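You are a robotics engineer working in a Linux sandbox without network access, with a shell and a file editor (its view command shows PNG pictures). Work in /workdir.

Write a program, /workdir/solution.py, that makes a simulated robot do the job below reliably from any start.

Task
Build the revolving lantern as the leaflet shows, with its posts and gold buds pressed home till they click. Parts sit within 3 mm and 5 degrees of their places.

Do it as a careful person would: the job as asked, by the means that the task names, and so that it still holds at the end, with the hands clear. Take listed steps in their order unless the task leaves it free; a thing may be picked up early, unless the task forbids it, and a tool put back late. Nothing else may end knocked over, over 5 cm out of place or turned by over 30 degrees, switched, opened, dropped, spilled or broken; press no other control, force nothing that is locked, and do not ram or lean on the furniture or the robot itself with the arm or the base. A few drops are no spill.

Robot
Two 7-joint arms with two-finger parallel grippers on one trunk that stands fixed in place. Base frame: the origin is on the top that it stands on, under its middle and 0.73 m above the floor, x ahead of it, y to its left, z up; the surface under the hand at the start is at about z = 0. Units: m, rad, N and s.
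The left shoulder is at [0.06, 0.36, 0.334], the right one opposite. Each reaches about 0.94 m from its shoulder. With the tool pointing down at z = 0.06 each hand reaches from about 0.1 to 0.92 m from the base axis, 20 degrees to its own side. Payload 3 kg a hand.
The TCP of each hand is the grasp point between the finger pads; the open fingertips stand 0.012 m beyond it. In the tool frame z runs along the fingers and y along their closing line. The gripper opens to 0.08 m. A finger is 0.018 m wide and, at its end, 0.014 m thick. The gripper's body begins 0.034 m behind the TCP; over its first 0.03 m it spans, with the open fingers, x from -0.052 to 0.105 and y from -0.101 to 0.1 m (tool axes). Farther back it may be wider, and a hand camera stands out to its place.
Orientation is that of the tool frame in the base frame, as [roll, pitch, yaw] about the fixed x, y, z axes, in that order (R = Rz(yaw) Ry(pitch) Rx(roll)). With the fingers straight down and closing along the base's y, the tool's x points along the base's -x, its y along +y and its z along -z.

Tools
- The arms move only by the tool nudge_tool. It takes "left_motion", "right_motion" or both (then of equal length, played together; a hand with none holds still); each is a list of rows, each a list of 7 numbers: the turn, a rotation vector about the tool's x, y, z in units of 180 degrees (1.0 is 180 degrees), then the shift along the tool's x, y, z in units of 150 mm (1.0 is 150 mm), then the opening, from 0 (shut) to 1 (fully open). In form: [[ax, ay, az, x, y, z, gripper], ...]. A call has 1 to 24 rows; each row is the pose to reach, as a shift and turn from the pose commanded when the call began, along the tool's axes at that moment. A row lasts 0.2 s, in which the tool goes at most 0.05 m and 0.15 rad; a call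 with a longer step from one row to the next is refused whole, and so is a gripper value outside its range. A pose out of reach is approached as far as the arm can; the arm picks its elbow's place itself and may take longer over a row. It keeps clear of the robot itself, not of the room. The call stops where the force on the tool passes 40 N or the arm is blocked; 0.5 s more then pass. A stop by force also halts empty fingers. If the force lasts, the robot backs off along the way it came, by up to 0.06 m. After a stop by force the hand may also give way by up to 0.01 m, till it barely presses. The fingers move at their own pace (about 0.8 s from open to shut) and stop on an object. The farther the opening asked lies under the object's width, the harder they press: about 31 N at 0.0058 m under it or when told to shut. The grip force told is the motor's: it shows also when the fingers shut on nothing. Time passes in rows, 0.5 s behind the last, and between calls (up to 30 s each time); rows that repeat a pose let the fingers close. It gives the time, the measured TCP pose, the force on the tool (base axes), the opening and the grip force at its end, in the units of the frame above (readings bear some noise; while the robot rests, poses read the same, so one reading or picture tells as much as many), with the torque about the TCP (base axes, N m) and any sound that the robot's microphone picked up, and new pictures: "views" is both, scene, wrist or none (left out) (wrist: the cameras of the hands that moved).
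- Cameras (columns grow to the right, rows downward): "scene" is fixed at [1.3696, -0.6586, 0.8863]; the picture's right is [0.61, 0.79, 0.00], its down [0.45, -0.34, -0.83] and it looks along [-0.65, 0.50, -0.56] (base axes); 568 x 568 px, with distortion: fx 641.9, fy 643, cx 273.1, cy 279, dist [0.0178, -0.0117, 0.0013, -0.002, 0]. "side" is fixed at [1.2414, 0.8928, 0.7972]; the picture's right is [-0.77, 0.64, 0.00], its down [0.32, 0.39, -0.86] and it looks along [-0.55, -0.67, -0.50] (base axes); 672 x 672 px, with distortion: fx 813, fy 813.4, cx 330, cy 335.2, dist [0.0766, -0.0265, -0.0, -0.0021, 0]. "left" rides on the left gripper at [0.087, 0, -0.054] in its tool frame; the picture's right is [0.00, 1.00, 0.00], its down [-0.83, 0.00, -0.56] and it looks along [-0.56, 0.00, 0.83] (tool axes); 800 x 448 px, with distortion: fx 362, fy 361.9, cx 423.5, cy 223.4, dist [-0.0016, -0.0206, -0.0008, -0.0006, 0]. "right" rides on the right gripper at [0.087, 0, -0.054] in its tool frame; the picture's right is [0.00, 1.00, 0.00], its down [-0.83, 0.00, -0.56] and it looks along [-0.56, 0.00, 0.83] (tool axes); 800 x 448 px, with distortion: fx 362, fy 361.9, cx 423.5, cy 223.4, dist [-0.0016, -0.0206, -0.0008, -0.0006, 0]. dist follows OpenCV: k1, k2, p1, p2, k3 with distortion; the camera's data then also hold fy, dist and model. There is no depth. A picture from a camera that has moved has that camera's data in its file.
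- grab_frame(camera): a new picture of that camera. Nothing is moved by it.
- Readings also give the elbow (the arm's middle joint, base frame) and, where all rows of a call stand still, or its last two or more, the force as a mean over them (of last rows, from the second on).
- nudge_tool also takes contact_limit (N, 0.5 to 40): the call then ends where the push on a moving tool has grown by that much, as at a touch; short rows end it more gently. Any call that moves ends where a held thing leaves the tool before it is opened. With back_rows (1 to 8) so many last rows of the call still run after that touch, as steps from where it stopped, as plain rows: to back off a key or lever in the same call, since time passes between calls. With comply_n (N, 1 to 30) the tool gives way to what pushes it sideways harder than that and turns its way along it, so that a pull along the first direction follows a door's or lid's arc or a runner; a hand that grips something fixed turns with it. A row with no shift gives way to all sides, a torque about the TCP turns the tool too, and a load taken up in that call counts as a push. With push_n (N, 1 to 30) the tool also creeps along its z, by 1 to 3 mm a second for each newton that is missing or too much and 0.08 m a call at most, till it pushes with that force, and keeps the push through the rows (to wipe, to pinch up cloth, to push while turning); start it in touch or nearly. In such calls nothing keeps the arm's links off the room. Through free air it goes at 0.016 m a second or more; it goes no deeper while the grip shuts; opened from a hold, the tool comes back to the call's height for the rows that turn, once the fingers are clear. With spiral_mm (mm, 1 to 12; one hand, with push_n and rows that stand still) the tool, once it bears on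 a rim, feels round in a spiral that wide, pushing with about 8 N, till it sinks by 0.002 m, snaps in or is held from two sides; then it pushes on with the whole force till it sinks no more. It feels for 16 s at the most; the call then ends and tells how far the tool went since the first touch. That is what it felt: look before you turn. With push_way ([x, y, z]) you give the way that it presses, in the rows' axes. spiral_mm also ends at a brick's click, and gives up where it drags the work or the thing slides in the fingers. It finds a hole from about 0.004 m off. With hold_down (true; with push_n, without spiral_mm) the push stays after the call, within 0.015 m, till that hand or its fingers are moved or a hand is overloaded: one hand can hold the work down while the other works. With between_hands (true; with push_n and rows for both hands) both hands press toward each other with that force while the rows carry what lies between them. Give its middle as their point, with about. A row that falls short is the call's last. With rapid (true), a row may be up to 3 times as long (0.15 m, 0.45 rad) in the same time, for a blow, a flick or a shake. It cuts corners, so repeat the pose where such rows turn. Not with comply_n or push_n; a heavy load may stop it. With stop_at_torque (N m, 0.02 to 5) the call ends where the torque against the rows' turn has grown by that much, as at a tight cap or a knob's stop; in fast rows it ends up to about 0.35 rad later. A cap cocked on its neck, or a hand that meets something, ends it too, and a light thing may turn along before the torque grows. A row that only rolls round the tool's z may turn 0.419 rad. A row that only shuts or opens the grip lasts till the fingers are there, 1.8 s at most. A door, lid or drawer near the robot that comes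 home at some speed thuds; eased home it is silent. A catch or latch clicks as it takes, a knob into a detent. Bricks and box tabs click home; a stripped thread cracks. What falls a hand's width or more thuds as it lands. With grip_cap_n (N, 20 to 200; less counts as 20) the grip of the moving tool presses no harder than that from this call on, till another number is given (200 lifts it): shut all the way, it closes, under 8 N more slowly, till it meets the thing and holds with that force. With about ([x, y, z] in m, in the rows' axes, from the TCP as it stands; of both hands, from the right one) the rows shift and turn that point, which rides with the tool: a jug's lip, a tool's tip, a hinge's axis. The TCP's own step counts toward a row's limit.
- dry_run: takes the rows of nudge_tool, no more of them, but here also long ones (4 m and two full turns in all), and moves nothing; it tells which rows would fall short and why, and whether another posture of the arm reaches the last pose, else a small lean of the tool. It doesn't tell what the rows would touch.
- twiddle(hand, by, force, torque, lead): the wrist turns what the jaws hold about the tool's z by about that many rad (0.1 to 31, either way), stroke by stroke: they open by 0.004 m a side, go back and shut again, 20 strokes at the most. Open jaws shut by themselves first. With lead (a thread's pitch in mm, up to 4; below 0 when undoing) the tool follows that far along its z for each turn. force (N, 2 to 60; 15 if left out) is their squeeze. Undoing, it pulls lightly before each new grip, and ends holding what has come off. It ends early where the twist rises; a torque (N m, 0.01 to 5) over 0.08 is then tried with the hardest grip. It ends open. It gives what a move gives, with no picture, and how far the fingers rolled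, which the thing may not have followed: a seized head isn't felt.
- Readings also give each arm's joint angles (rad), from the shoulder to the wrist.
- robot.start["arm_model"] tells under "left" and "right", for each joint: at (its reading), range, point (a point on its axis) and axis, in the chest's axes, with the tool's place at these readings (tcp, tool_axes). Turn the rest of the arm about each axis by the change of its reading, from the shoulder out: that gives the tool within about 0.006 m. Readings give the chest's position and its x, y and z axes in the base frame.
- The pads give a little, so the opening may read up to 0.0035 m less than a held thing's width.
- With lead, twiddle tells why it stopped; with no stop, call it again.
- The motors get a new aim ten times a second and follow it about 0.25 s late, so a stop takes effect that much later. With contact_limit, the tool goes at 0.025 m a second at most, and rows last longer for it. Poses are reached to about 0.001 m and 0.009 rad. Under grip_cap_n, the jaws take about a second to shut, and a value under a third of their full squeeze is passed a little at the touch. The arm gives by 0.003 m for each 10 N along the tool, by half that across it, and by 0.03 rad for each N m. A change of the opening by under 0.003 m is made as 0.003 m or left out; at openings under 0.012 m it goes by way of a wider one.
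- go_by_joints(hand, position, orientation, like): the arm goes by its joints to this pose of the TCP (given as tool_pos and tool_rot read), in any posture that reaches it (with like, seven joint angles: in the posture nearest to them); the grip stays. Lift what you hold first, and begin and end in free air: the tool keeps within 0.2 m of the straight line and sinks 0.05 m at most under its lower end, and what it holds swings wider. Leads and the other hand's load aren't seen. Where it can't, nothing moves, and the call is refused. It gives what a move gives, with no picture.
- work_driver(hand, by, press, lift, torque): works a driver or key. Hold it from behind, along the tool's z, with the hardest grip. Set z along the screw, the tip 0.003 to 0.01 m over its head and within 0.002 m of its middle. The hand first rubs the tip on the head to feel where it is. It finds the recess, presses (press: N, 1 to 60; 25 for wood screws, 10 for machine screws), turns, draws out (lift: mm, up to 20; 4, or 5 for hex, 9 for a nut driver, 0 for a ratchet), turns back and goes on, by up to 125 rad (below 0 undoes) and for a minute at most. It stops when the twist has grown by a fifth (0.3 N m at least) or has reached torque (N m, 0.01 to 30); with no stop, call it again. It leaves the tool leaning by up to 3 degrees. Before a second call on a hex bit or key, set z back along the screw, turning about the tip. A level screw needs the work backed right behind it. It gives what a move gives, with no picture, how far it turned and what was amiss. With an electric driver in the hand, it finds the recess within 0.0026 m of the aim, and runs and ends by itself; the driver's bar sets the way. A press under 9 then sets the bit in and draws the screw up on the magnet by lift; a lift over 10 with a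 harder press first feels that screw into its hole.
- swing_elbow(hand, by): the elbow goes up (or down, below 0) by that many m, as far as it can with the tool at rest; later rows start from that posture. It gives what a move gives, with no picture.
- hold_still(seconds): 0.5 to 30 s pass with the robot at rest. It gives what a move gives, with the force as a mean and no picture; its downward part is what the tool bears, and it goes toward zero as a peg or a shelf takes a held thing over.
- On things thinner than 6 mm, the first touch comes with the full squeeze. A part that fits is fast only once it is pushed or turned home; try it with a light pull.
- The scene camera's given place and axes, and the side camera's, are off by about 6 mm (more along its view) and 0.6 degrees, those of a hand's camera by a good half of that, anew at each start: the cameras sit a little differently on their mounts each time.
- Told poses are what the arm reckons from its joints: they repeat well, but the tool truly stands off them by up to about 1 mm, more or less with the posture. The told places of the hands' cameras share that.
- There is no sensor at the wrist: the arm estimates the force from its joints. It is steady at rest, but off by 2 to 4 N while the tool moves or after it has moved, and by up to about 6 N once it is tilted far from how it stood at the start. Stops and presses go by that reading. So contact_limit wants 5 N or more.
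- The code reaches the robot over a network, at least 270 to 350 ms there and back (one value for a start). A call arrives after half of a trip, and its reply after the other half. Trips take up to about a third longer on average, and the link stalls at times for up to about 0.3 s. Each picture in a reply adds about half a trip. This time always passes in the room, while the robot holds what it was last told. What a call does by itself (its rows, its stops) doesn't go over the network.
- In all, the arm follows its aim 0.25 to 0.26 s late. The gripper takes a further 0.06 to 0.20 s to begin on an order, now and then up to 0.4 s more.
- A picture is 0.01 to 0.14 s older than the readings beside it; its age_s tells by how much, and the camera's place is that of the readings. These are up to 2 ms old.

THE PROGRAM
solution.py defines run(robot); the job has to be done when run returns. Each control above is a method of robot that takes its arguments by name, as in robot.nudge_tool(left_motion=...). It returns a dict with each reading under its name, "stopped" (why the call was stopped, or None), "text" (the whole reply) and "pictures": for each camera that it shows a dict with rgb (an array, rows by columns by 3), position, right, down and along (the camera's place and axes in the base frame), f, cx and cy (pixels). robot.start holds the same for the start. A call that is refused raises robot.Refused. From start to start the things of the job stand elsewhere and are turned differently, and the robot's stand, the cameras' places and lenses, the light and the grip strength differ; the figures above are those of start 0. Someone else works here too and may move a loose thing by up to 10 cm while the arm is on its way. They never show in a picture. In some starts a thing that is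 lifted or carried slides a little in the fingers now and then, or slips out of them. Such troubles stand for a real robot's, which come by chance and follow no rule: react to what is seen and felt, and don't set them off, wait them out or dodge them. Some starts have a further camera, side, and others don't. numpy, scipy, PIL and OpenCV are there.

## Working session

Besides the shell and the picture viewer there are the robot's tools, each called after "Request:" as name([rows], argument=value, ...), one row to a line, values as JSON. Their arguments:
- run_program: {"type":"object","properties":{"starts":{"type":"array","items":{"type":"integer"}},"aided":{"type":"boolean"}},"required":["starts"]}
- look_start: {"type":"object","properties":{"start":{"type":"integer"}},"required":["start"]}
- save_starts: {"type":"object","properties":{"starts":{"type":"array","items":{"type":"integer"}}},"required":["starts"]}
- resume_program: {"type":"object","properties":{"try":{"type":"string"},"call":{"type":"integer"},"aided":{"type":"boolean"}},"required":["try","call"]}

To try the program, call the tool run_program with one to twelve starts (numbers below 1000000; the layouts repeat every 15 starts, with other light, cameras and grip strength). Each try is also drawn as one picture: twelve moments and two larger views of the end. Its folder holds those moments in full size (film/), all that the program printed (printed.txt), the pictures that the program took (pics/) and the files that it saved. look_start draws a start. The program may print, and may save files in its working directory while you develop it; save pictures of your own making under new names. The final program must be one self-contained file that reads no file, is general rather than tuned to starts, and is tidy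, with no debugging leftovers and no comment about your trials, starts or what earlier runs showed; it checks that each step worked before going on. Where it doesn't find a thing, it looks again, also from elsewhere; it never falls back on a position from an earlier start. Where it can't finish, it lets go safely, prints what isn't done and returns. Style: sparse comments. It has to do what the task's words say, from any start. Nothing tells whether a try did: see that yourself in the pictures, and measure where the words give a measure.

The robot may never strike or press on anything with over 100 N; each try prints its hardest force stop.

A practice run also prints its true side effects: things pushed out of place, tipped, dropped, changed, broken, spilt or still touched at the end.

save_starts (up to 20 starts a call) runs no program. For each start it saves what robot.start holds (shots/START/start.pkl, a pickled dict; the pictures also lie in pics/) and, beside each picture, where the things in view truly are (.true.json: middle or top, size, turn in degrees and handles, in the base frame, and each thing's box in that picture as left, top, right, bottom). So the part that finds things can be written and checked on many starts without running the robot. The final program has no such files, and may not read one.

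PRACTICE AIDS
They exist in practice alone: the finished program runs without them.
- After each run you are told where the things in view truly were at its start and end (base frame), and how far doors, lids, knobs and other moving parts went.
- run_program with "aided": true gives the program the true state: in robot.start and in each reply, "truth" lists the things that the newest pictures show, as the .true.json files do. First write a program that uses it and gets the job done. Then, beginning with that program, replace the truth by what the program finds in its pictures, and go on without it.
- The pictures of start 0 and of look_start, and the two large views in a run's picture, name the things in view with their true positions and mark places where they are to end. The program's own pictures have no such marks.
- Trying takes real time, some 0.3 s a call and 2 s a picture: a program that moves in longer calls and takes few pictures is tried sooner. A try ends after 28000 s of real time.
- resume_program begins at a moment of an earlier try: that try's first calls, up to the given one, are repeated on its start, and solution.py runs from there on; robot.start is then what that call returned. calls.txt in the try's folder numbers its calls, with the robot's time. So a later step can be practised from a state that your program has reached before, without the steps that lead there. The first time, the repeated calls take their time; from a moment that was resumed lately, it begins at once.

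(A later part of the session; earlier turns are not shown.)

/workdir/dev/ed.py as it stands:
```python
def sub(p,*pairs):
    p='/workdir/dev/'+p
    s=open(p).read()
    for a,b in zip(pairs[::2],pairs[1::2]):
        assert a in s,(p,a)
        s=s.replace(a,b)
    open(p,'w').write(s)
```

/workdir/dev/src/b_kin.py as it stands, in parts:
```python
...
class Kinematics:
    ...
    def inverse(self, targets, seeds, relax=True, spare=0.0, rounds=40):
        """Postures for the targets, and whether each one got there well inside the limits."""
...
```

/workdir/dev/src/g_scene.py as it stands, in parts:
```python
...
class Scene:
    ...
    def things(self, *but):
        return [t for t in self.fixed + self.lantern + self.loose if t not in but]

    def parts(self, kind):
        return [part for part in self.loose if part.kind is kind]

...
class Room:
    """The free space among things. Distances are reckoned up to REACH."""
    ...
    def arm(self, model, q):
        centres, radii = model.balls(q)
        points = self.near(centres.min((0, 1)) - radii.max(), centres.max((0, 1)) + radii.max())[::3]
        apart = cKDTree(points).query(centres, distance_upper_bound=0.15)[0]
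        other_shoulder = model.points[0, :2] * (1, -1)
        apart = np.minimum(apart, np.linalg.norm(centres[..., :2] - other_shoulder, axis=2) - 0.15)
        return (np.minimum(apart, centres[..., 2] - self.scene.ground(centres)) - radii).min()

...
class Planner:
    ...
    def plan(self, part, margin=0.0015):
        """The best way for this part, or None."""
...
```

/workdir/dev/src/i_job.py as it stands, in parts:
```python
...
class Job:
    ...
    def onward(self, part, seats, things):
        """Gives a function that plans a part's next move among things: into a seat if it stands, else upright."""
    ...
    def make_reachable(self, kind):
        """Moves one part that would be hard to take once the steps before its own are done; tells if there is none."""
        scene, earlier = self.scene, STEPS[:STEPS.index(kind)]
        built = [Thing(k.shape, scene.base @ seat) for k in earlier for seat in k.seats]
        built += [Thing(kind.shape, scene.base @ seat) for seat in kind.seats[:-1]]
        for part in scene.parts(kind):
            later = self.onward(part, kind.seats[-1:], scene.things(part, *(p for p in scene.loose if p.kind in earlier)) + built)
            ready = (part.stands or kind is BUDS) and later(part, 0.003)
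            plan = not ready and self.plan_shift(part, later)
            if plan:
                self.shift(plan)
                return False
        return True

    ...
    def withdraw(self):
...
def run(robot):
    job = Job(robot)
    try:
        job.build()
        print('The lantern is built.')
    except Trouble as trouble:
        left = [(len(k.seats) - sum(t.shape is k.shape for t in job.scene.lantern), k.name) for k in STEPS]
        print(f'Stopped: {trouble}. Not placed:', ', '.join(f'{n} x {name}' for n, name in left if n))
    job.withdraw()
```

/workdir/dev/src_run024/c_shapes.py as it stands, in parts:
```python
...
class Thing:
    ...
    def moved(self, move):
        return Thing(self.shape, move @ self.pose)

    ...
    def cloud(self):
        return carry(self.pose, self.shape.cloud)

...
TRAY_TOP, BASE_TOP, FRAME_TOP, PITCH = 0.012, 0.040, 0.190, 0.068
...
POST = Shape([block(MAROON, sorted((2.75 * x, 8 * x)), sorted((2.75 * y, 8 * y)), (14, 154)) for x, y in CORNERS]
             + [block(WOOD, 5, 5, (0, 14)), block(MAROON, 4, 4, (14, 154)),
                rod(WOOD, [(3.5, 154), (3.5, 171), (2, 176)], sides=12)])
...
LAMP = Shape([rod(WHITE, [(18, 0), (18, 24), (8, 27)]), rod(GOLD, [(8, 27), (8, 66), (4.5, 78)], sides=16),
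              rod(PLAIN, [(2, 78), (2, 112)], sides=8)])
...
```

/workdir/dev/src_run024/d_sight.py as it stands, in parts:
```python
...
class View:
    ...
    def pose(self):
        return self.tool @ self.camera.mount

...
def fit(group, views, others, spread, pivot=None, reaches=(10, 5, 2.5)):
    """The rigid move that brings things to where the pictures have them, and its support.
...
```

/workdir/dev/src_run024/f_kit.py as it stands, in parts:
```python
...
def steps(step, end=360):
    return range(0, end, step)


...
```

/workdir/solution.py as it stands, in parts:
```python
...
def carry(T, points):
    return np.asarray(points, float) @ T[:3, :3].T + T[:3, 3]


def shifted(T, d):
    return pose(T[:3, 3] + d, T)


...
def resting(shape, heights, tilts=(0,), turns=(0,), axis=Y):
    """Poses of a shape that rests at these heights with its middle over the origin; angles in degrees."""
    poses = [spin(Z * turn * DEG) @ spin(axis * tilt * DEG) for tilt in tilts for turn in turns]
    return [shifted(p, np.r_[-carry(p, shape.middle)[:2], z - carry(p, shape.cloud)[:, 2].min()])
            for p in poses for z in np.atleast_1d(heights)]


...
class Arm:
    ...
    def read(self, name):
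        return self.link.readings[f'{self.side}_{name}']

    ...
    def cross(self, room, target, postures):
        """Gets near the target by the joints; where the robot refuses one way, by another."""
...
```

```bash
cd /workdir; cat dev/src/c_shapes.py dev/src/d_sight.py
```

```text
# ---------------------------------------------------------------- shapes

TABLE, RED, MAROON, PINK, YELLOW, GOLD, WOOD, WHITE, GREEN, DARK, PLAIN = range(-1, 10)


class Solid:
    """A convex body of one colour, made of stacked polygons."""

    def __init__(self, colour, rings):
        self.colour, self.rings = colour, rings
        ahead = np.roll(rings, -1, 1)
        sides = unit(np.cross(ahead[:-1] - rings[:-1], rings[1:] - rings[:-1]))
        cap = np.broadcast_to(Z, rings[:1].shape)
        faces = np.r_[-cap, sides, cap]
        self.normals = np.r_[[-Z, Z], sides.reshape(-1, 3)]
        self.offsets = (self.normals * np.r_[rings[[0, -1], 0], rings[:-1].reshape(-1, 3)]).sum(1)
        # Each edge: its two ends and the normals of its two faces.
        self.edges = np.r_[np.stack([rings, ahead, faces[:-1], faces[1:]], 2),
                           np.stack([rings[:-1], rings[1:], np.roll(sides, 1, 1), sides], 2)].reshape(-1, 4, 3)


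def brick(colour, centre, half):
    return Solid(colour, np.array([[centre + half * (i, j, k) for i, j in CORNERS[::-1]] for k in (-1, 1)]))


def block(colour, x, y, z):
    return brick(colour, *box(x, y, z))


def rod(colour, profile, centre=(0, 0), sides=20):
    """A round body from (radius, height) pairs in mm."""
    angle = np.linspace(0, 2 * np.pi, sides, endpoint=False)
    circle = np.c_[np.cos(angle), np.sin(angle)] * (1 + (np.pi / sides) ** 2 / 4)
    return Solid(colour, np.array([np.c_[centre + r * circle, np.full(sides, z)] for r, z in profile]) / 1000)


class Shape:
    """Solids joined into one part, with points along their edges and over their skin."""

    def __init__(self, solids, spacing=0.004, skin=0.008):
        self.solids = solids
        self.colours = np.array([s.colour for s in solids])
        self.normals = np.concatenate([s.normals for s in solids])
        self.offsets = np.concatenate([s.offsets for s in solids])
        self.first = np.cumsum([0] + [len(s.offsets) for s in solids[:-1]])
        spans = np.array([(s.rings.min((0, 1)), s.rings.max((0, 1))) for s in solids])
        self.boxes = np.stack([spans.mean(1), (spans[:, 1] - spans[:, 0]) / 2], 1)
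        low, high = spans[:, 0].min(0), spans[:, 1].max(0)
        self.middle, self.radius = (low + high) / 2, np.linalg.norm(high - low) / 2

        edges = np.concatenate([s.edges for s in solids])
        owner = np.repeat(np.arange(len(solids)), [len(s.edges) for s in solids])
        run = edges[:, 1] - edges[:, 0]
        count = np.ceil(np.linalg.norm(run, axis=1) / spacing).astype(int)
        index = np.repeat(np.arange(len(edges)), count)
        share = np.concatenate([(np.arange(n) + 0.5) / n for n in count])
        self.points = edges[index, 0] + share[:, None] * run[index]
        self.runs, self.faces, self.owner = (run / count[:, None])[index], edges[index, 2:], owner[index]

        grid = np.stack(np.meshgrid(*[np.linspace(a, b, int((b - a) / skin) + 2) for a, b in zip(low, high)]), -1)
        grid = grid.reshape(-1, 3)
        depth = np.maximum.reduceat(grid @ self.normals.T - self.offsets, self.first, 1).min(1)
        cloud = np.r_[edges[:, 0], self.points, grid[(depth < 1e-4) & (depth > -skin)]]
        self.cloud = cloud[np.unique(np.round(cloud / spacing), axis=0, return_index=True)[1]]

    def cast(self, origin, rays):
        """Distance along each ray to the first solid that it meets, and that solid's number."""
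        slope = rays @ self.normals.T
        reach = (self.offsets - self.normals @ origin) / np.where(slope == 0, 1e-12, slope)
        enter = np.maximum.reduceat(np.where(slope < 0, reach, -np.inf), self.first, 1)
        leave = np.minimum.reduceat(np.where(slope >= 0, reach, np.inf), self.first, 1)
        enter[(enter > leave) | (enter < 0)] = np.inf
        return enter.min(1), enter.argmin(1)


class Thing:
    """A shape at a place."""

    def __init__(self, shape, place):
        self.shape, self.pose = shape, place

    def moved(self, move):
        return Thing(self.shape, move @ self.pose)

    @property
    def middle(self):
        return carry(self.pose, self.shape.middle)

    @property
    def cloud(self):
        return carry(self.pose, self.shape.cloud)

    @property
    def bottom(self):
        return self.cloud[:, 2].min()


def screen_shape(colour):
    return Shape([block(colour, 54.5, 0.4, (9, 131))] + [block(WOOD, 54.5, 2, z) for z in ((0, 9), (131, 140))]
                 + [block(WOOD, x, 2, (0, 140)) for x in ((-63.5, -54.5), (54.5, 63.5))])


# The kit, in mm. Each part's origin is the middle of its underside; the base's and the tray's, of their top.
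TRAY_TOP, BASE_TOP, FRAME_TOP, PITCH = 0.012, 0.040, 0.190, 0.068
BASE = Shape([block(RED, 85, 85, (-0.2, 0)), block(PLAIN, 85, 85, (-20, -0.2)), rod(PLAIN, [(22, 0), (22, 8)])]
             + [block(DARK, (x - 5.4, x + 5.4), (y - 5.4, y + 5.4), (-1, 0.03)) for x, y in CORNERS * 68],
             spacing=0.003)
POST = Shape([block(MAROON, sorted((2.75 * x, 8 * x)), sorted((2.75 * y, 8 * y)), (14, 154)) for x, y in CORNERS]
             + [block(WOOD, 5, 5, (0, 14)), block(MAROON, 4, 4, (14, 154)),
                rod(WOOD, [(3.5, 154), (3.5, 171), (2, 176)], sides=12)])
YELLOW_SCREEN, PINK_SCREEN = screen_shape(YELLOW), screen_shape(PINK)
LAMP = Shape([rod(WHITE, [(18, 0), (18, 24), (8, 27)]), rod(GOLD, [(8, 27), (8, 66), (4.5, 78)], sides=16),
              rod(PLAIN, [(2, 78), (2, 112)], sides=8)])
DRUM = Shape([rod(GOLD, [(45.5, 83), (45.5, 86)]), rod(PLAIN, [(46, 0), (46, 83)], sides=32),
              rod(GREEN, [(46.05, 2), (46.05, 8.5)], sides=32), rod(GREEN, [(46.05, 74), (46.05, 81)], sides=32),
              rod(PLAIN, [(8, 86), (8, 105)], sides=12)], spacing=0.006)
FRAME_BARS = [(82, span) for span in ((-82, -54), 7, (54, 82))]
FRAME = Shape([block(colour, *spans, z) for colour, z in ((RED, (7.8, 8)), (PLAIN, (0, 7.8)))
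               for bar in FRAME_BARS for spans in (bar, bar[::-1])]
              + [rod(PLAIN, [(4.4, 7), (4.4, 8.03)], c, sides=12) for c in CORNERS * 68]
              + [rod(GOLD, [(10.5, 8), (10.5, 32), (9, 34)])])
BUD = Shape([rod(GOLD, [(9.5, 0), (11, 1.5), (11, 14), (8, 22), (0.7, 30)], sides=16)], spacing=0.002, skin=0.005)
TRAY = Shape([block(WOOD, 160, 430, (-12, 0)), block(WOOD, (-160, -152), 430, (0, 8))], spacing=0.006, skin=1)
LEAFLET = Shape([block(WHITE, (-1, 0), 210, (0, 30)), block(WHITE, (-1, 0), 210, (30, 297))], spacing=0.008, skin=0.012)
COUNTER = Shape([block(PLAIN, 300, (0, 50), (0, 85)), block(PLAIN, 300, (50, 150), (0, 170))], spacing=0.015, skin=0.015)
POST_RACK = Shape([block(WOOD, 15, 28, (-2, 14))])
SCREEN_RACK = Shape([block(WOOD, span, 28, (-4, 20)) for span in ((-50, -32), (32, 50))])


# ---------------------------------------------------------------- pictures

# Ranges of log(red / green), log(green / blue) and log(red), each relative to the tray's wood.
TINTS = {RED: ((0.55, 3), (-1.2, 0.3), (-3, 0.5)), MAROON: ((0.2, 3), (-0.17, 0.22), (-4, -0.05)),
         PINK: ((0.22, 0.56), (-1, -0.25), (-1, 1)), YELLOW: ((-0.1, 0.4), (0.35, 2), (-1.2, 1)),
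         GOLD: ((-0.05, 0.42), (0.1, 0.6), (-1.1, 1)), WOOD: ((-0.1, 0.22), (-0.11, 0.24), (-0.6, 1)),
         WHITE: ((-0.3, -0.03), (-0.6, -0.15), (-0.4, 1)), GREEN: ((-3, -0.14), (-0.4, 0.6), (-3, -0.2)),
         DARK: ((-1, 3), (-2, 1), (-5, -0.85)), TABLE: ((-0.18, 0.14), (-0.45, -0.02), (-3, -0.42))}


class Camera:
    """A hand camera: where it sits on the tool, and its colour balance."""

    def __init__(self, picture, tool):
        axes = np.array([picture['right'], picture['down'], picture['along']]).T
        self.mount = inv(tool) @ pose(picture['position'], Rotation.from_matrix(axes).as_matrix())
        self.focus = np.array([picture['f'], picture.get('fy', picture['f'])])
        self.centre = np.array([picture['cx'], picture['cy']])
        self.dist = np.array(picture.get('dist', np.zeros(5)), float)
        self.size = np.array(picture['rgb'].shape[1::-1])
        self.tray = np.array([190.0, 170.0, 120.0])


class View:
    """One picture with the pose it was taken from, and what stood in its way."""

    def __init__(self, camera, rgb, tool, opening, blockers=()):
        self.camera, self.tool, self.blockers = camera, tool, blockers
        self.rgb = cv2.GaussianBlur(np.ascontiguousarray(rgb, np.uint8), (0, 0), 0.7)
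        self.fingers = finger_boxes(opening)

    @property
    def pose(self):
        return self.tool @ self.camera.mount

    def project(self, points):
        """Pixels of points; those outside the picture get a negative column."""
        local = carry(inv(self.pose), points)
        x, y = np.moveaxis(local[..., :2] / np.maximum(local[..., 2:], 1e-6), -1, 0).clip(-3, 3)
        k1, k2, p1, p2, k3 = self.camera.dist
        r = np.minimum(x * x + y * y, 2.5)
        bend = 1 + r * (k1 + r * (k2 + r * k3))
        flat = np.stack([x * bend + 2 * p1 * x * y + p2 * (r + 2 * x * x),
                         y * bend + 2 * p2 * x * y + p1 * (r + 2 * y * y)], -1)
        return flat * self.camera.focus + self.camera.centre

    def shows(self, points, border=4):
        """Which points lie in the picture and clear of the fingers."""
        uv = self.project(points)
        good = ((uv > border) & (uv < self.camera.size - border)).all(-1)
        eye = at(self.camera.mount)
        rays = carry(inv(self.tool), points) - eye
        good &= rays @ self.camera.mount[:3, 2] > 0.01
        for centre, half in self.fingers:
            a, b = [(centre + s * (half + 0.002) - eye) / np.where(rays == 0, 1e-9, rays) for s in (-1, 1)]
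            enter, leave = np.minimum(a, b).max(-1), np.maximum(a, b).min(-1)
            good &= (enter > leave) | (leave < 0)
        return good

    def sample(self, uv):
        """Balanced colours at pixels; the tray is 1 in each channel."""
        rgb = cv2.remap(self.rgb, uv.astype(np.float32), None, cv2.INTER_LINEAR, borderMode=cv2.BORDER_REPLICATE)
        return rgb / self.camera.tray.astype(np.float32)


def likeness(rgb, colour):
    """How well balanced colours match one of the kit's, from 0 to 1."""
    r, g, b = np.moveaxis(np.log(np.maximum(rgb, 0) + 0.02), -1, 0)
    match = 1.0
    for value, (low, high), soft in zip((r - g, g - b, r), TINTS[colour], (0.08, 0.1, 0.2)):
        match = match * np.clip(np.minimum(value - low, high - value) / soft + 0.5, 0, 1)
    return match


def first_hit(things, eye, rays):
    """Distance, colour, thing number and solid number of what each ray meets first."""
    far, what = np.full(len(rays), np.inf), np.full((3, len(rays)), -1)
    for k, thing in enumerate(things):
        towards = thing.middle - eye
        near = np.flatnonzero(towards @ towards - (rays @ towards).clip(0) ** 2 < thing.shape.radius ** 2)
        if len(near):
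            reach, solid = thing.shape.cast(carry(inv(thing.pose), eye), rays[near] @ thing.pose[:3, :3])
            first = reach < far[near]
            near, solid = near[first], solid[first]
            far[near], what[:, near] = reach[first], (thing.shape.colours[solid], np.full(len(near), k), solid)
    return far, *what


class Outline:
    """The colour edges of a thing that a view should show, and where the picture has them."""

    def __init__(self, thing, view, others):
        shape, eye = thing.shape, at(view.pose)
        self.view = view
        facing = np.einsum('nfi,ni->nf', shape.faces, carry(inv(thing.pose), eye) - shape.points) > 0
        sharp = np.einsum('ni,ni->n', shape.faces[:, 0], shape.faces[:, 1]) < 0.5
        use = np.where(sharp, facing.any(1), facing[:, 0] != facing[:, 1]) & (shape.colours[shape.owner] != PLAIN)
        use[use] = view.shows(carry(thing.pose, shape.points[use]))
        points, runs = carry(thing.pose, shape.points[use]), shape.runs[use] @ thing.pose[:3, :3].T
        sight, far = unit(points - eye), np.linalg.norm(points - eye, axis=1)
        across, pixel = unit(np.cross(sight, runs)), 1 / view.camera.focus[0]
        rays = unit(np.r_[sight - 1.3 * pixel * across, sight + 1.3 * pixel * across])
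        hits = first_hit([thing, *others, *view.blockers], eye, rays)
        reach, colour, which, solid = (h.reshape(2, -1) for h in hits)
        own = (which == 0) & (solid == shape.owner[use])
        good = (own[0] != own[1]) & (colour[0] != colour[1]) & (reach.min(0) > far - 0.012)
        self.points, self.runs = points[good], runs[good]
        self.inner, self.outer = np.where(own[0], colour, colour[::-1])[:, good]
        self.across = (across * np.where(own[0], 1, -1)[:, None])[good]

    def measure(self, move, reach):
        """Finds each edge within reach pixels of where it is expected after the move."""
        uv, ahead, beside = self.view.project(
            carry(move, [self.points, self.points + 0.1 * self.runs, self.points + 1e-4 * self.across]))
        self.length = (np.linalg.norm(ahead - uv, axis=1) * 10).clip(0, 12)
        self.normal = unit((ahead - uv)[:, ::-1] * (1, -1))
        self.normal *= np.sign((self.normal * (beside - uv)).sum(1))[:, None]
        steps = np.arange(-reach - 2, reach + 2.01, 0.5)
        rgb = self.view.sample(uv[:, None] + steps[:, None] * self.normal[:, None])
        change = np.linalg.norm(rgb[:, 2:] - rgb[:, :-2], axis=2)[:, 2:-2]
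        before, slope, after = change[:, :-2], change[:, 1:-1], change[:, 2:]
        gate = np.zeros_like(slope)
        for colour in np.unique(self.inner):
            match = likeness(rgb[self.inner == colour], colour)
            gate[self.inner == colour] = match[:, :-8] * (1 - match[:, 8:])
        for colour in {TABLE, RED} & set(self.outer.tolist()):
            rows = (self.outer == colour) & (self.inner != DARK)
            if rows.any():
                match = likeness(rgb[rows], colour)
                gate[rows] = np.maximum(gate[rows], 0.8 * match[:, 8:] * (1 - match[:, :-8]))
        score = gate * np.minimum(slope / 0.06, 1) * (slope >= before) * (slope > after)
        merit = score * np.sqrt(slope) * np.exp(-0.7 * (steps[4:-4] / reach) ** 2)
        best = np.arange(len(uv)), merit.argmax(1)
        bow = np.minimum(before[best] - 2 * slope[best] + after[best], -1e-6)
        offset = steps[4:-4][best[1]] + np.clip(0.25 * (before[best] - after[best]) / bow, -0.25, 0.25)
        self.found, self.trust = uv + offset[:, None] * self.normal, score[best]

    def errors(self, move, slack):
        """Errors in pixels, their weights, the points, and the errors' change with a shift of each point."""
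        points = carry(move, self.points)
        error = ((self.view.project(points) - self.found) * self.normal).sum(1)
        seen = self.view.pose
        local = carry(inv(seen), points)
        pull = self.normal * self.view.camera.focus / local[:, 2:]
        pull = np.c_[pull, -(pull * local[:, :2]).sum(1) / local[:, 2]] @ seen[:3, :3].T
        return error, self.length * self.trust / (1 + (error / slack) ** 2) ** 2, points, pull


def outlines(group, views, others):
    lines = (Outline(t, view, [o for o in (*group, *others) if o is not t]) for t in group for view in views)
    return [line for line in lines if len(line.points) > 3]


def support(lines, move=np.eye(4)):
    """The share of the expected edges that the pictures have."""
    for line in lines:
        line.measure(move, 2.5)
    return sum(line.errors(move, 2.5)[1].sum() for line in lines) / (sum(line.length.sum() for line in lines) + 20)


def swelling(pull):
    """The errors' change as all outlines swell, by one pixel and by one millimetre."""
    return np.c_[np.ones(len(pull)), np.linalg.norm(pull, axis=1) / 1000]


def fit(group, views, others, spread, pivot=None, reaches=(10, 5, 2.5)):
    """The rigid move that brings things to where the pictures have them, and its support.

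    spread: how far they may be off, in mm along and degrees about the pivot's axes."""
    pivot = pose(group[0].middle) if pivot is None else pivot
    stiffness = np.diag(1 / np.r_[np.array(spread) * np.repeat([0.001, DEG], 3), 0.3, 0.2] ** 2)
    state, move = np.zeros(8), np.eye(4)
    for reach in reaches:
        lines, undo = outlines([t.moved(move) for t in group], views, others), inv(move)
        for line in lines:
            line.measure(np.eye(4), reach)
        for slack in (reach, reach / 2, reach / 2) if lines else ():
            error, weight, points, pull = map(np.concatenate, zip(*(line.errors(move @ undo, slack) for line in lines)))
            lever = np.cross(points - at(move @ pivot), pull)
            J = np.c_[pull @ pivot[:3, :3], lever @ pivot[:3, :3], swelling(pull)]
            error, weight = error + J[:, 6:] @ state[6:], weight / 6
            state -= np.linalg.solve(J.T * weight @ J + stiffness, J.T @ (weight * error) + stiffness @ state)
            move = pivot @ pose(state[:3], rot(state[3:6])) @ inv(pivot)
    return move, support(lines, move @ undo)


def refit(group, views, others, spread, pivot=None):
    """The better of a fit that looks close by and one that looks farther."""
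    fits = (fit(group, views, others, spread, pivot, reaches) for reaches in ((8, 4, 2.5), (24, 12, 5, 2.5)))
    return max(fits, key=lambda result: result[1])


def register(view, group, others, pivot):
    """Corrects a view's pose by things whose places are known."""
    move, share = fit(group, [view], others, (1, 1, 1, 0.2, 0.2, 0.2), pivot, (4, 2.5))
    if share > 0.25:
        view.tool = inv(move) @ view.tool


def balance(camera, views, base):
    """Sets the camera's colour balance by the tray round the base."""
    line = np.linspace(-0.12, 0.12, 25)
    ring = carry(base, [(x, y, TRAY_TOP - BASE_TOP) for x in line for y in line if max(abs(x), abs(y)) > 0.105])
    colours = [view.sample(view.project(ring)[None])[0, view.shows(ring)] for view in views]
    camera.tray = camera.tray * np.median(np.concatenate(colours), 0)


def calibrate(camera, views, place, others):
    """Corrects the camera's mount from several views of the base; gives the base's pose and support."""
    stiffness = np.diag(1 / np.r_[[0.01] * 3, [0.02] * 3, 0.05, 0.05, 0.0005, 0.001, 0.001, 0.1, 0.3, 0.2] ** 2)
    state = np.zeros(14)
    for reach in (24, 16, 8, 4, 2.5, 2.5):
        lines, undo = outlines([Thing(BASE, place)], views, others), inv(place)
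        for line in lines:
            line.measure(np.eye(4), reach)
        for slack in (reach, reach / 2, reach / 3) if lines else ():
            A, b = stiffness.copy(), stiffness @ state
            for line in lines:
                error, weight, points, pull = line.errors(place @ undo, slack)
                seen = line.view.pose
                J = np.c_[-pull @ seen[:3, :3], -np.cross(points - at(seen), pull) @ seen[:3, :3],
                          pull, np.cross(points - at(place), pull), swelling(pull)]
                A, b = A + J.T * weight @ J / 6, b + J.T @ (weight * (error + J[:, 12:] @ state[12:])) / 6
            step = -np.linalg.solve(A, b)
            state += step
            camera.mount = camera.mount @ pose(step[:3], rot(step[3:6]))
            place = pose(at(place) + step[6:9], rot(step[9:12]) @ place[:3, :3])
    return place, support(lines, place @ undo)
```

```bash
cd /workdir; cat dev/src/e_search.py dev/src/f_kit.py; awk 'length>120 {n++} END {print n, "lines over 120"}' dev/full.py; wc dev/full.py
```

```text
# ---------------------------------------------------------------- searching

CELL = 0.004


def cover(view, things):
    """For each pixel, the height in cm of the tallest known thing that shows there; fingers count as 255."""
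    patches = [(255, carry(view.tool, box_corners(b[None] + [[0], [0.002]]))) for b in view.fingers]
    for thing in (*things, *view.blockers):
        for solid in thing.shape.solids:
            corners = carry(thing.pose, solid.rings.reshape(-1, 3))
            patches.append((max(int(corners[:, 2].max() * 100) + 1, 0), corners))
    heights, seen = np.zeros(view.camera.size[::-1], np.uint8), view.pose
    for height, corners in sorted(patches, key=lambda patch: patch[0]):
        if ((corners - at(seen)) @ seen[:3, 2]).min() > 0.005:
            cv2.fillConvexPoly(heights, cv2.convexHull(view.project(corners).astype(np.int32)), height)
    return cv2.dilate(heights, np.ones((5, 5), np.uint8))


def slices(shape, marks, stance):
    """Yields level cuts through the marked solids: colour, height and each solid's points from above."""
    for colour in set(shape.colours[marks].tolist()):
        clouds = [carry(stance, shape.points[shape.owner == k]) for k in marks if shape.colours[k] == colour]
        low, high = np.percentile(np.concatenate(clouds)[:, 2], (0, 100))
        top = max((low + high) / 2, high - 0.012)
        for z in np.arange(top, low - 1e-6, -0.05) if colour == MAROON else [top]:
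            yield colour, z, [plan for cloud in clouds if len(plan := cloud[np.abs(cloud[:, 2] - z) < 0.013, :2])]


class Chart:
    """Maps of how much each place looks like a colour, over the views that have it clear of known things."""

    def __init__(self, views, known, low, high, table=(-np.inf, np.inf)):
        self.views, self.covers, self.maps = views, [cover(view, known) for view in views], {}
        self.table, self.lines = table, [np.arange(a, b, CELL) for a, b in zip(low, high)]
        self.grid = np.stack(np.meshgrid(*self.lines, [0.0]), -1)[:, :, 0]

    def map(self, colour, z):
        """The sum of likenesses and the number of views at each place."""
        key = colour, round(z / CELL)
        if key not in self.maps:
            points = self.grid + Z * key[1] * CELL
            total, count = self.maps[key] = np.zeros((2, *points.shape[:2]), np.float32)
            for view, heights in zip(self.views, self.covers):
                uv = view.project(points).astype(np.float32)
                clear = cv2.remap(heights, uv, None, cv2.INTER_NEAREST, borderValue=255) < max(z * 100, 0.5)
                if z < 0.03:
                    eye = at(view.pose)
                    behind = (eye + (points - eye) * eye[2] / (eye[2] - z))[..., :2]
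                    clear &= ((behind > self.table[0]) & (behind < self.table[1])).all(-1)
                total[clear] += likeness(view.sample(uv)[clear], colour)
                count += clear
        return self.maps[key]

    def match(self, shape, marks, stance):
        """How well the marked solids of a shape in this stance stand out from their surroundings at each place."""
        scores = []
        for colour, z, plans in slices(shape, marks, stance):
            half = int(np.abs(np.concatenate(plans)).max() / CELL) + 5
            inside = np.zeros((2 * half + 1, 2 * half + 1), np.uint8)
            for plan in plans:
                cv2.fillConvexPoly(inside, cv2.convexHull(((plan / CELL + half) * 16).astype(np.int32)), 1, shift=4)
            if colour == GREEN:
                inside -= cv2.erode(inside, np.ones((3, 3), np.uint8))
            ring = cv2.dilate(inside, np.ones((7, 7), np.uint8)) - inside
            total, count = self.map(colour, z)
            wide = cv2.morphologyEx(total / (count + 0.01), cv2.MORPH_OPEN, np.ones_like(inside))
            (inner, seen), (outer, seen_round) = (
                [cv2.filter2D(m, -1, mask / mask.sum()) for m in (total - wide * count, count)]
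                for mask in (inside, ring))
            scores.append(np.clip(inner / (seen + 0.3) - outer / (seen_round + 0.01), 0, 1))
        return np.prod(scores, 0) ** (1 / len(scores))

    def peaks(self, shape, marks, stances, count):
        """The likeliest places, each as its stances with the best first."""
        scores = np.array([self.match(shape, marks, stance) for stance in stances])
        best = scores.max(0)
        rows, columns = np.nonzero((best == ndimage.maximum_filter(best, 9)) & (best > 0.02))
        for k in np.argsort(-best[rows, columns])[:count]:
            around = tuple(slice(max(i - 3, 0), i + 4) for i in (rows[k], columns[k]))
            local = scores[(slice(None), *around)].reshape(len(stances), -1)
            places = self.grid[around].reshape(-1, 3)[local.argmax(1)]
            yield [shifted(stances[s], places[s]) for s in np.argsort(-local.max(1))]


def best_views(thing, views, count):
    """The views that show most of a thing, and largest."""
    points = thing.cloud[::len(thing.shape.cloud) // 20]
    merit = np.array([view.shows(points).mean() / np.linalg.norm(at(view.pose) - thing.middle) for view in views])
    return [views[k] for k in np.argsort(-merit)[:count] if merit[k] > 0]


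def identify(guesses, views, known, spread):
    """Fits each guess at one thing; gives the best of them and its support."""
    views, results = best_views(guesses[0], views, 10), []
    for guess in guesses:
        move, share = fit([guess], views, known, spread, reaches=(14, 7, 4, 2.5))
        results.append((share, guess.moved(move)))
    share, thing = max(results, key=lambda result: result[0])
    return thing, share


def right_way_round(post, views):
    """A fallen post, turned end for end if the tenon's short, square end shows where its peg was taken to be."""
    ends = carry(post.pose, np.outer((0.003, -0.004, 0.165, 0.172), Z)) + Z * 0.004
    steps = [np.diff(view.sample(view.project(ends)[None])[0].reshape(2, 2, 3), axis=1)
             for view in best_views(post, views, 6)]
    foot, head = np.median(np.linalg.norm(steps, axis=(2, 3)), 0)
    return post.pose if foot > head else post.pose @ pose(Z * 0.168, rot(Y * np.pi))


def resting(shape, heights, tilts=(0,), turns=(0,), axis=Y):
    """Poses of a shape that rests at these heights with its middle over the origin; angles in degrees."""
    poses = [spin(Z * turn * DEG) @ spin(axis * tilt * DEG) for tilt in tilts for turn in turns]
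    return [shifted(p, np.r_[-carry(p, shape.middle)[:2], z - carry(p, shape.cloud)[:, 2].min()])
            for p in poses for z in np.atleast_1d(heights)]


# ---------------------------------------------------------------- the parts

@dataclass(eq=False)
class Grip:
    pose: np.ndarray     # of the tool, in the part's frame
    width: float
    play: float          # between each open finger and the part
    cost: float
    rough: bool = False  # good only for the part as it lies

    @property
    def opening(self):
        return self.width + 2 * self.play


def top_grips(height, width, play=10, pitches=(0,), yaws=(0,)):
    """Grips from above at a height on the part's axis; mm and degrees."""
    return [Grip(hand_pose(Z * height / 1000, yaw * DEG, pitch * DEG), width / 1000, play / 1000,
                 abs(pitch) / 10 + yaw / 100) for pitch in pitches for yaw in yaws]


def side_grips(heights, width, play, pitches, backs=(3.5, 6), yaws=(0,)):
    """Grips across the axis, with the camera toward either end, deep and shallow; the first height is the best."""
    return [Grip(hand_pose(Z * height / 1000, yaw * DEG, s * pitch * DEG) @ pose(-Z * back / 1000), width / 1000, play / 1000,
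                 (90 - pitch) / 20 + 0.5 * (s < 0) + 0.2 * (back - 3) + abs(height - heights[0]) / 50)
            for height, pitch, s, back, yaw in itertools.product(heights, pitches, (1, -1), backs, yaws)]


def tight_grips(part):
    """More grips on a lying part, for tight spots: all along a long one, and from all sides on a small one."""
    if part.shape is POST:
        return side_grips((84, 64, 104, 44, 124, 24, 146), 16, 5, (90, 72, 55), (6, 9), (0, 12, -12, 22, -22))
    if part.shape is LAMP:
        return (side_grips((38, 60), 16, 6, (90, 72, 55)) + side_grips([12], 36, 6, (90, 72, 55))
                + side_grips((90, 104), 4, 6, (90, 72, 55)))
    grips = []
    for yaw, pitch in itertools.product(steps(10), (0, 15, -15, 30, -30)) if part.shape is BUD else ():
        tool = hand_pose(part.middle, yaw * DEG, pitch * DEG)
        cloud = carry(inv(tool), part.cloud)
        ends = np.array([cloud[s * cloud[:, 1] > (s * cloud[:, 1]).max() - 0.0005].mean(0) for s in (-1, 1)])
        (x, y, _), (skew, width, _) = ends.mean(0), ends[1] - ends[0]
        for aside, past in itertools.product((0, 0.003, -0.003, 0.0055, -0.0055), (0.008, 0.005, 0.0025)):
            if abs(skew) / 2 + abs(aside) < 0.0085:
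                place = tool @ pose((x + aside, y, ends[:, 2].max() + past - 0.012))
                cost = 0.5 + abs(pitch) / 40 + 100 * (abs(aside) + abs(skew)) + 0.003 / past
                grips.append(Grip(inv(part.pose) @ place, width, 0.004, cost, rough=True))
    return grips


@dataclass
class Kind:
    name: str
    shape: Shape
    seats: list             # where they go, in the base's frame
    turns: int              # its symmetry; 0 is round
    marks: list             # the solids to search for
    stances: list           # how it is laid out
    fallen: list            # how else it may come to rest
    tries: int              # how many of these to fit at each likely place
    spread: tuple           # how far off a likely place may be
    least: float            # the support that counts as found
    grips: list             # for putting it in
    lead: float             # height over its seat at which it is lined up
    entered: float          # height over its seat below which it has found its way in
    clicks: bool = False
    rack: Shape = None
    side_grips: list = ()   # for standing it up

    @property
    def nearby(self):
        return np.minimum(self.spread, (4, 4, 1, 8, 8, 8))

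    @property
    def spins(self):
        count = self.turns or 24
        return [spin(Z * 2 * np.pi * k / count) for k in range(count)]

    def matched(self, goal, now):
        """The goal, turned by the part's symmetry to be most like the present pose."""
        yaw = twist_between(goal, now)
        return goal @ spin(Z * (yaw - wrap(yaw, 2 * np.pi / self.turns) if self.turns else yaw))


class Part(Thing):
    def __init__(self, kind, place):
        super().__init__(kind.shape, place)
        self.kind = kind

    @property
    def stands(self):
        return tilt_of(self.pose) < 30 * DEG


def steps(step, end=360):
    return range(0, end, step)


def corner_seats(z):
    return [upright((x * PITCH, y * PITCH, z)) for x, y in CORNERS]


def screen_kind(name, shape, way):
    seats = [upright(s * PITCH * way, np.pi / 2 * way[0]) for s in (-1, 1)]
    fallen = (resting(shape, (0.014, 0.032), (0, 12, 24, 40), steps(15), X)
              + resting(shape, (0.008, 0.026), (90, 80, 60), steps(15), X))
    return Kind(name, shape, seats, 2, [0], resting(shape, 0.016, turns=(0, 90)), fallen, 1, (5, 5, 2, 3, 3, 3), 0.3,
                top_grips(133, 4, 9), lead=0.168, entered=0.006, rack=SCREEN_RACK)


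POSTS = Kind('post', POST, corner_seats(-0.014), 4, [0, 1, 2, 3], resting(POST, 0.014),
             resting(POST, (0.006, 0.028, BASE_TOP), turns=(0, 30, 60))
             + resting(POST, (0.008, 0.028, BASE_TOP), [90], steps(10, 180)) + resting(POST, 0.012, (80, 65, 50), steps(12)),
             1, (5, 5, 1, 2, 2, 2), 0.33, top_grips(147, 16), lead=0.024, entered=0.009, clicks=True, rack=POST_RACK,
             side_grips=side_grips((110, 140, 80), 16, 7, (90, 70, 50), (5.5, 8)))
LAMPS = Kind('lamp', LAMP, [pose()], 0, [0, 1], resting(LAMP, (TRAY_TOP, 0)) + resting(LAMP, 0.001, (90, 100.3), steps(20)),
             resting(LAMP, BASE_TOP, (0, 12), steps(90)) + resting(LAMP, (TRAY_TOP, BASE_TOP), (90, 100.3), steps(20)),
             3, (6, 6, 6, 8, 8, 8), 0.28, top_grips(97, 4, 10, (0, 12, -12, 24, -24)), lead=0.018, entered=0.004,
             side_grips=side_grips((52, 60), 16, 8, (90, 84, 78, 70, 60)))
DRUMS = Kind('drum', DRUM, [pose(Z * 0.030)], 0, [3],
             resting(DRUM, TRAY_TOP) + resting(DRUM, 0.002, [13], steps(45)) + resting(DRUM, 0.006, [90], steps(20)),
             resting(DRUM, (TRAY_TOP, BASE_TOP, 0.07), (10, 30), steps(45)),
             4, (8, 8, 6, 8, 8, 8), 0.4, top_grips(99, 16, 10, (0, 15, -15)), lead=0.095, entered=0.005,
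             side_grips=side_grips([101], 16, 10, (70, 60, 50)))
YELLOWS = screen_kind('yellow screen', YELLOW_SCREEN, X)
PINKS = screen_kind('pink screen', PINK_SCREEN, Y)
FRAMES = Kind('top frame', FRAME, [pose(Z * 0.142)], 4, list(range(6)), resting(FRAME, TRAY_TOP, turns=steps(10, 90)),
              resting(FRAME, (0, 0.025, 0.185, 0.2), turns=steps(10, 90)),
              1, (6, 6, 5, 3, 3, 6), 0.45, top_grips(24, 21, yaws=(0, 30, 60)), lead=0.03, entered=0.004)
BUDS = Kind('bud', BUD, corner_seats(0.151), 0, [0], resting(BUD, 0.006) + resting(BUD, 0.006, [90], steps(45)),
            resting(BUD, (0.034, FRAME_TOP)) + resting(BUD, (0.034, FRAME_TOP), [90], steps(45)),
            9, (6, 6, 8, 15, 15, 15), 0.42, top_grips(15, 22, 7, (0, 15, -15)), lead=0.02, entered=0.007, clicks=True,
            side_grips=side_grips([13.5], 22, 6, (90, 75)))
STEPS = [POSTS, LAMPS, DRUMS, YELLOWS, PINKS, FRAMES, BUDS]
15 lines over 120
 1796 10921 89295 dev/full.py
```

```bash
cd /workdir; grep -nE '^.{121,}$' dev/src/*.py
```

```text
dev/src/b_kin.py:84:        inside = (np.minimum(q - self.low - self.LOW_MARGIN, self.high - self.HIGH_MARGIN - q) > spare * self.SPARED).all(1)
dev/src/b_kin.py:124:        centres += [wrist + 0.085 * (np.cos(sway) * bulge + s * np.sin(sway) * np.cross(bulge, axes[:, 4])) for s in (-1, 1)]
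dev/src/b_kin.py:125:        centres += [wrist + s * (elbow - wrist) + d * bulge for s, d in zip((0.2, 0.4, 0.6, 0.8, 1), (0.06, 0.04, 0.015, 0, 0))]
dev/src/c_shapes.py:127:COUNTER = Shape([block(PLAIN, 300, (0, 50), (0, 85)), block(PLAIN, 300, (50, 150), (0, 170))], spacing=0.015, skin=0.015)
dev/src/f_kit.py:26:    return [Grip(hand_pose(Z * height / 1000, yaw * DEG, s * pitch * DEG) @ pose(-Z * back / 1000), width / 1000, play / 1000,
dev/src/f_kit.py:114:             + resting(POST, (0.008, 0.028, BASE_TOP), [90], steps(10, 180)) + resting(POST, 0.012, (80, 65, 50), steps(12)),
dev/src/f_kit.py:117:LAMPS = Kind('lamp', LAMP, [pose()], 0, [0, 1], resting(LAMP, (TRAY_TOP, 0)) + resting(LAMP, 0.001, (90, 100.3), steps(20)),
dev/src/g_scene.py:72:        self.tray = tray.moved(fit([tray], views, self.lantern, (20, 20, 0.01, 0.01, 0.01, 4), reaches=(40, 20, 8, 4))[0])
dev/src/g_scene.py:79:        self.table = np.array([np.percentile(np.r_[span, tray.cloud[:, k]], (0, 100)) for k, span in enumerate(spans)]).T
dev/src/g_scene.py:84:            fits = [(*fit([g], views, self.things(), (20, 30, 1, 0.5, 0.5, 5), g.pose, (24, 12, 6, 3)), g) for g in guesses]
dev/src/g_scene.py:98:        """More parts of a kind that the views show, the surest first; if fallen, in any stance and also on the lantern."""
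dev/src/g_scene.py:150:        grid = carry(self.tray.pose, list(itertools.product(np.arange(-0.125, 0.2, 0.02), np.arange(-0.52, 0.53, 0.02), [0])))
dev/src/i_job.py:166:        asides = (shifted(plan.pick @ pose((0, y, -0.09)), Z * z) for z in np.arange(0, 0.4, 0.03) for y in (0.07, -0.07))
dev/src/i_job.py:175:        room, posture = Room(self.scene, self.scene.things(part)), arm.model.inverse(pick[None], [arm.joints], relax=False)[0]
dev/src/i_job.py:423:            later = self.onward(part, kind.seats[-1:], scene.things(part, *(p for p in scene.loose if p.kind in earlier)) + built)
```

```bash
cd /workdir/dev; cat > e1.py <<'EOF'
from ed import sub
sub('src/b_kin.py',
'''        inside = (np.minimum(q - self.low - self.LOW_MARGIN, self.high - self.HIGH_MARGIN - q) > spare * self.SPARED).all(1)
        return q, inside & (np.linalg.norm(error, axis=1) < 5e-4)
''', '''        leeway = np.minimum(q - self.low - self.LOW_MARGIN, self.high - self.HIGH_MARGIN - q)
        return q, (leeway > spare * self.SPARED).all(1) & (np.linalg.norm(error, axis=1) < 5e-4)
''',
'''        centres += [wrist + 0.085 * (np.cos(sway) * bulge + s * np.sin(sway) * np.cross(bulge, axes[:, 4])) for s in (-1, 1)]
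        centres += [wrist + s * (elbow - wrist) + d * bulge for s, d in zip((0.2, 0.4, 0.6, 0.8, 1), (0.06, 0.04, 0.015, 0, 0))]
''', '''        centres += [wrist + 0.085 * (np.cos(sway) * bulge + s * np.sin(sway) * np.cross(bulge, axes[:, 4]))
                    for s in (-1, 1)]
        centres += [wrist + s * (elbow - wrist) + d * bulge
                    for s, d in zip((0.2, 0.4, 0.6, 0.8, 1), (0.06, 0.04, 0.015, 0, 0))]
''')
sub('src/c_shapes.py', '''(0, 170))], spacing=0.015, skin=0.015)''', '''(0, 170))],
                spacing=0.015, skin=0.015)''')
sub('src/f_kit.py', '''@ pose(-Z * back / 1000), width / 1000, play / 1000,
''', '''@ pose(-Z * back / 1000),
                 width / 1000, play / 1000,
''', '''steps(10, 180)) + resting(POST, 0.012, (80, 65, 50), steps(12)),''', '''steps(10, 180))
             + resting(POST, 0.012, (80, 65, 50), steps(12)),''',
'''0, [0, 1], resting(LAMP, (TRAY_TOP, 0))''', '''0, [0, 1],
             resting(LAMP, (TRAY_TOP, 0))''')
sub('src/g_scene.py',
'''        self.tray = tray.moved(fit([tray], views, self.lantern, (20, 20, 0.01, 0.01, 0.01, 4), reaches=(40, 20, 8, 4))[0])
''', '''        move, _ = fit([tray], views, self.lantern, (20, 20, 0.01, 0.01, 0.01, 4), reaches=(40, 20, 8, 4))
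        self.tray = tray.moved(move)
''',
'''        self.table = np.array([np.percentile(np.r_[span, tray.cloud[:, k]], (0, 100)) for k, span in enumerate(spans)]).T
''', '''        self.table = np.array([np.sort(np.r_[span, tray.cloud[:, k]])[[0, -1]] for k, span in enumerate(spans)]).T
''',
'''            fits = [(*fit([g], views, self.things(), (20, 30, 1, 0.5, 0.5, 5), g.pose, (24, 12, 6, 3)), g) for g in guesses]
''', '''            fits = [(*fit([g], views, self.things(), (20, 30, 1, 0.5, 0.5, 5), g.pose, (24, 12, 6, 3)), g)
                    for g in guesses]
''',
'''the surest first; if fallen, in any stance and also on the lantern."""''', '''the surest first; if fallen, in any stance and place."""''',
'''        grid = carry(self.tray.pose, list(itertools.product(np.arange(-0.125, 0.2, 0.02), np.arange(-0.52, 0.53, 0.02), [0])))
''', '''        xs, ys = np.arange(-0.125, 0.2, 0.02), np.arange(-0.52, 0.53, 0.02)
        grid = carry(self.tray.pose, list(itertools.product(xs, ys, [0])))
''')
sub('src/i_job.py',
'''        asides = (shifted(plan.pick @ pose((0, y, -0.09)), Z * z) for z in np.arange(0, 0.4, 0.03) for y in (0.07, -0.07))
''', '''        asides = (shifted(plan.pick @ pose((0, y, -0.09)), Z * z)
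                  for z in np.arange(0, 0.4, 0.03) for y in (0.07, -0.07))
''',
'''        room, posture = Room(self.scene, self.scene.things(part)), arm.model.inverse(pick[None], [arm.joints], relax=False)[0]
''', '''        room = Room(self.scene, self.scene.things(part))
        posture, _ = arm.model.inverse(pick[None], [arm.joints], relax=False)
''',
'''        for part in scene.parts(kind):
            later = self.onward(part, kind.seats[-1:], scene.things(part, *(p for p in scene.loose if p.kind in earlier)) + built)
''', '''        gone = [part for part in scene.loose if part.kind in earlier]
        for part in scene.parts(kind):
            later = self.onward(part, kind.seats[-1:], scene.things(part, *gone) + built)
''')
sub('src/d_sight.py', '"""Pixels of points; those outside the picture get a negative column."""', '"""Pixels of points."""')
EOF
python3 e1.py; rm e1.py; cd ..; dev/build.sh; grep -nE '^.{121,}$' solution.py; grep -n "#" solution.py | grep -v -- "----"; python3 -c "import solution"; python3 - <<'EOF'
import ast,re,collections
src=open('/workdir/solution.py').read(); t=ast.parse(src)
names=collections.Counter(re.findall(r'[A-Za-z_]\w*',src))
for n in ast.walk(t):
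    if isinstance(n,(ast.FunctionDef,ast.ClassDef)) and names[n.name]<2: print('unused',n.name)
    if isinstance(n,ast.Name) and isinstance(n.ctx,ast.Store) and names[n.id]<2: print('unused var',n.id,n.lineno)
    if isinstance(n,ast.Attribute) and isinstance(n.ctx,ast.Store) and names[n.attr]<2: print('unused attr',n.attr,n.lineno)
EOF
```

```text
238:        sway = np.clip(0.15 / (np.abs(np.atleast_2d(q)[:, 5:6]) + 0.01), 0, 0.8)  # a straight wrist rolls freely
264:        # Each edge: its two ends and the normals of its two faces.
350:# The kit, in mm. Each part's origin is the middle of its underside; the base's and the tray's, of their top.
380:# Ranges of log(red / green), log(green / blue) and log(red), each relative to the tray's wood.
730:    pose: np.ndarray     # of the tool, in the part's frame
732:    play: float          # between each open finger and the part
734:    rough: bool = False  # good only for the part as it lies
780:    seats: list             # where they go, in the base's frame
781:    turns: int              # its symmetry; 0 is round
782:    marks: list             # the solids to search for
783:    stances: list           # how it is laid out
784:    fallen: list            # how else it may come to rest
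785:    tries: int              # how many of these to fit at each likely place
786:    spread: tuple           # how far off a likely place may be
787:    least: float            # the support that counts as found
788:    grips: list             # for putting it in
789:    lead: float             # height over its seat at which it is lined up
790:    entered: float          # height over its seat below which it has found its way in
793:    side_grips: list = ()   # for standing it up
1015:        grid = grid[SHOULDERS.query(grid[:, :2])[0] > 0.37]  # any nearer, an arm would have to fold up
1171:FLOOR = 0.11  # fast moves stay above any part that may have been moved
1369:        self.plan, self.failed = None, []   # the move in hand, and those that went wrong in this step
1370:        self.clue = None                    # where a part went missing
1661:        if arm.load.kind is POSTS and arm.width < 0.011:  # it has slid down and hangs by its peg
```

```bash
cd /workdir/dev; cat > e1.py <<'EOF'
from ed import sub
sub('src/i_job.py', '''for n, name in left if n))
    job.withdraw()''', '''for n, name in left if n))
    finally:
        job.withdraw()''')
EOF
python3 e1.py; rm e1.py; cd ..; dev/build.sh; tail -14 solution.py; ls runs | sed 's/.*start//' | sort -n | uniq | tr '\n' ' '; ls shots | sort -n | tr '\n' ' '; rm -rf dev/src_run027; cp -r dev/src dev/src_run027
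```

```text
            except Trouble as trouble:
                print(f'Could not withdraw: {trouble}.')


def run(robot):
    job = Job(robot)
    try:
        job.build()
        print('The lantern is built.')
    except Trouble as trouble:
        left = [(len(k.seats) - sum(t.shape is k.shape for t in job.scene.lantern), k.name) for k in STEPS]
        print(f'Stopped: {trouble}. Not placed:', ', '.join(f'{n} x {name}' for n, name in left if n))
    finally:
        job.withdraw()
0 1 2 3 4 5 6 7 8 9 10 11 12 13 14 16 31 46 61 76 91 106 121 1005 1006 1007 1008 1009 1010 1011 1013 1014 1015 1018 1019 1020 1021 1022 1023 1024 1026 1027 1028 1029 1031 1032 1033 1035 1036 1037 1040 1041 1042 1043 1044 1045 1046 1050 1051 1052 1053 1054 1055 1056 1057 1058 1059 1060 1064 1065 1066 1067 1068 1069 1070 1071 1072 1073 1074 1075 1076 1077 1078 1079 1080 1081 1082 1083 1084 1085 1086 1087 1088 1089 1090 1091 1093 1094 1095 1096 1097 1098 1099 1100 1101 0 1 2 3 4 5 6 7 8 9 10 11 12 13 14 
```

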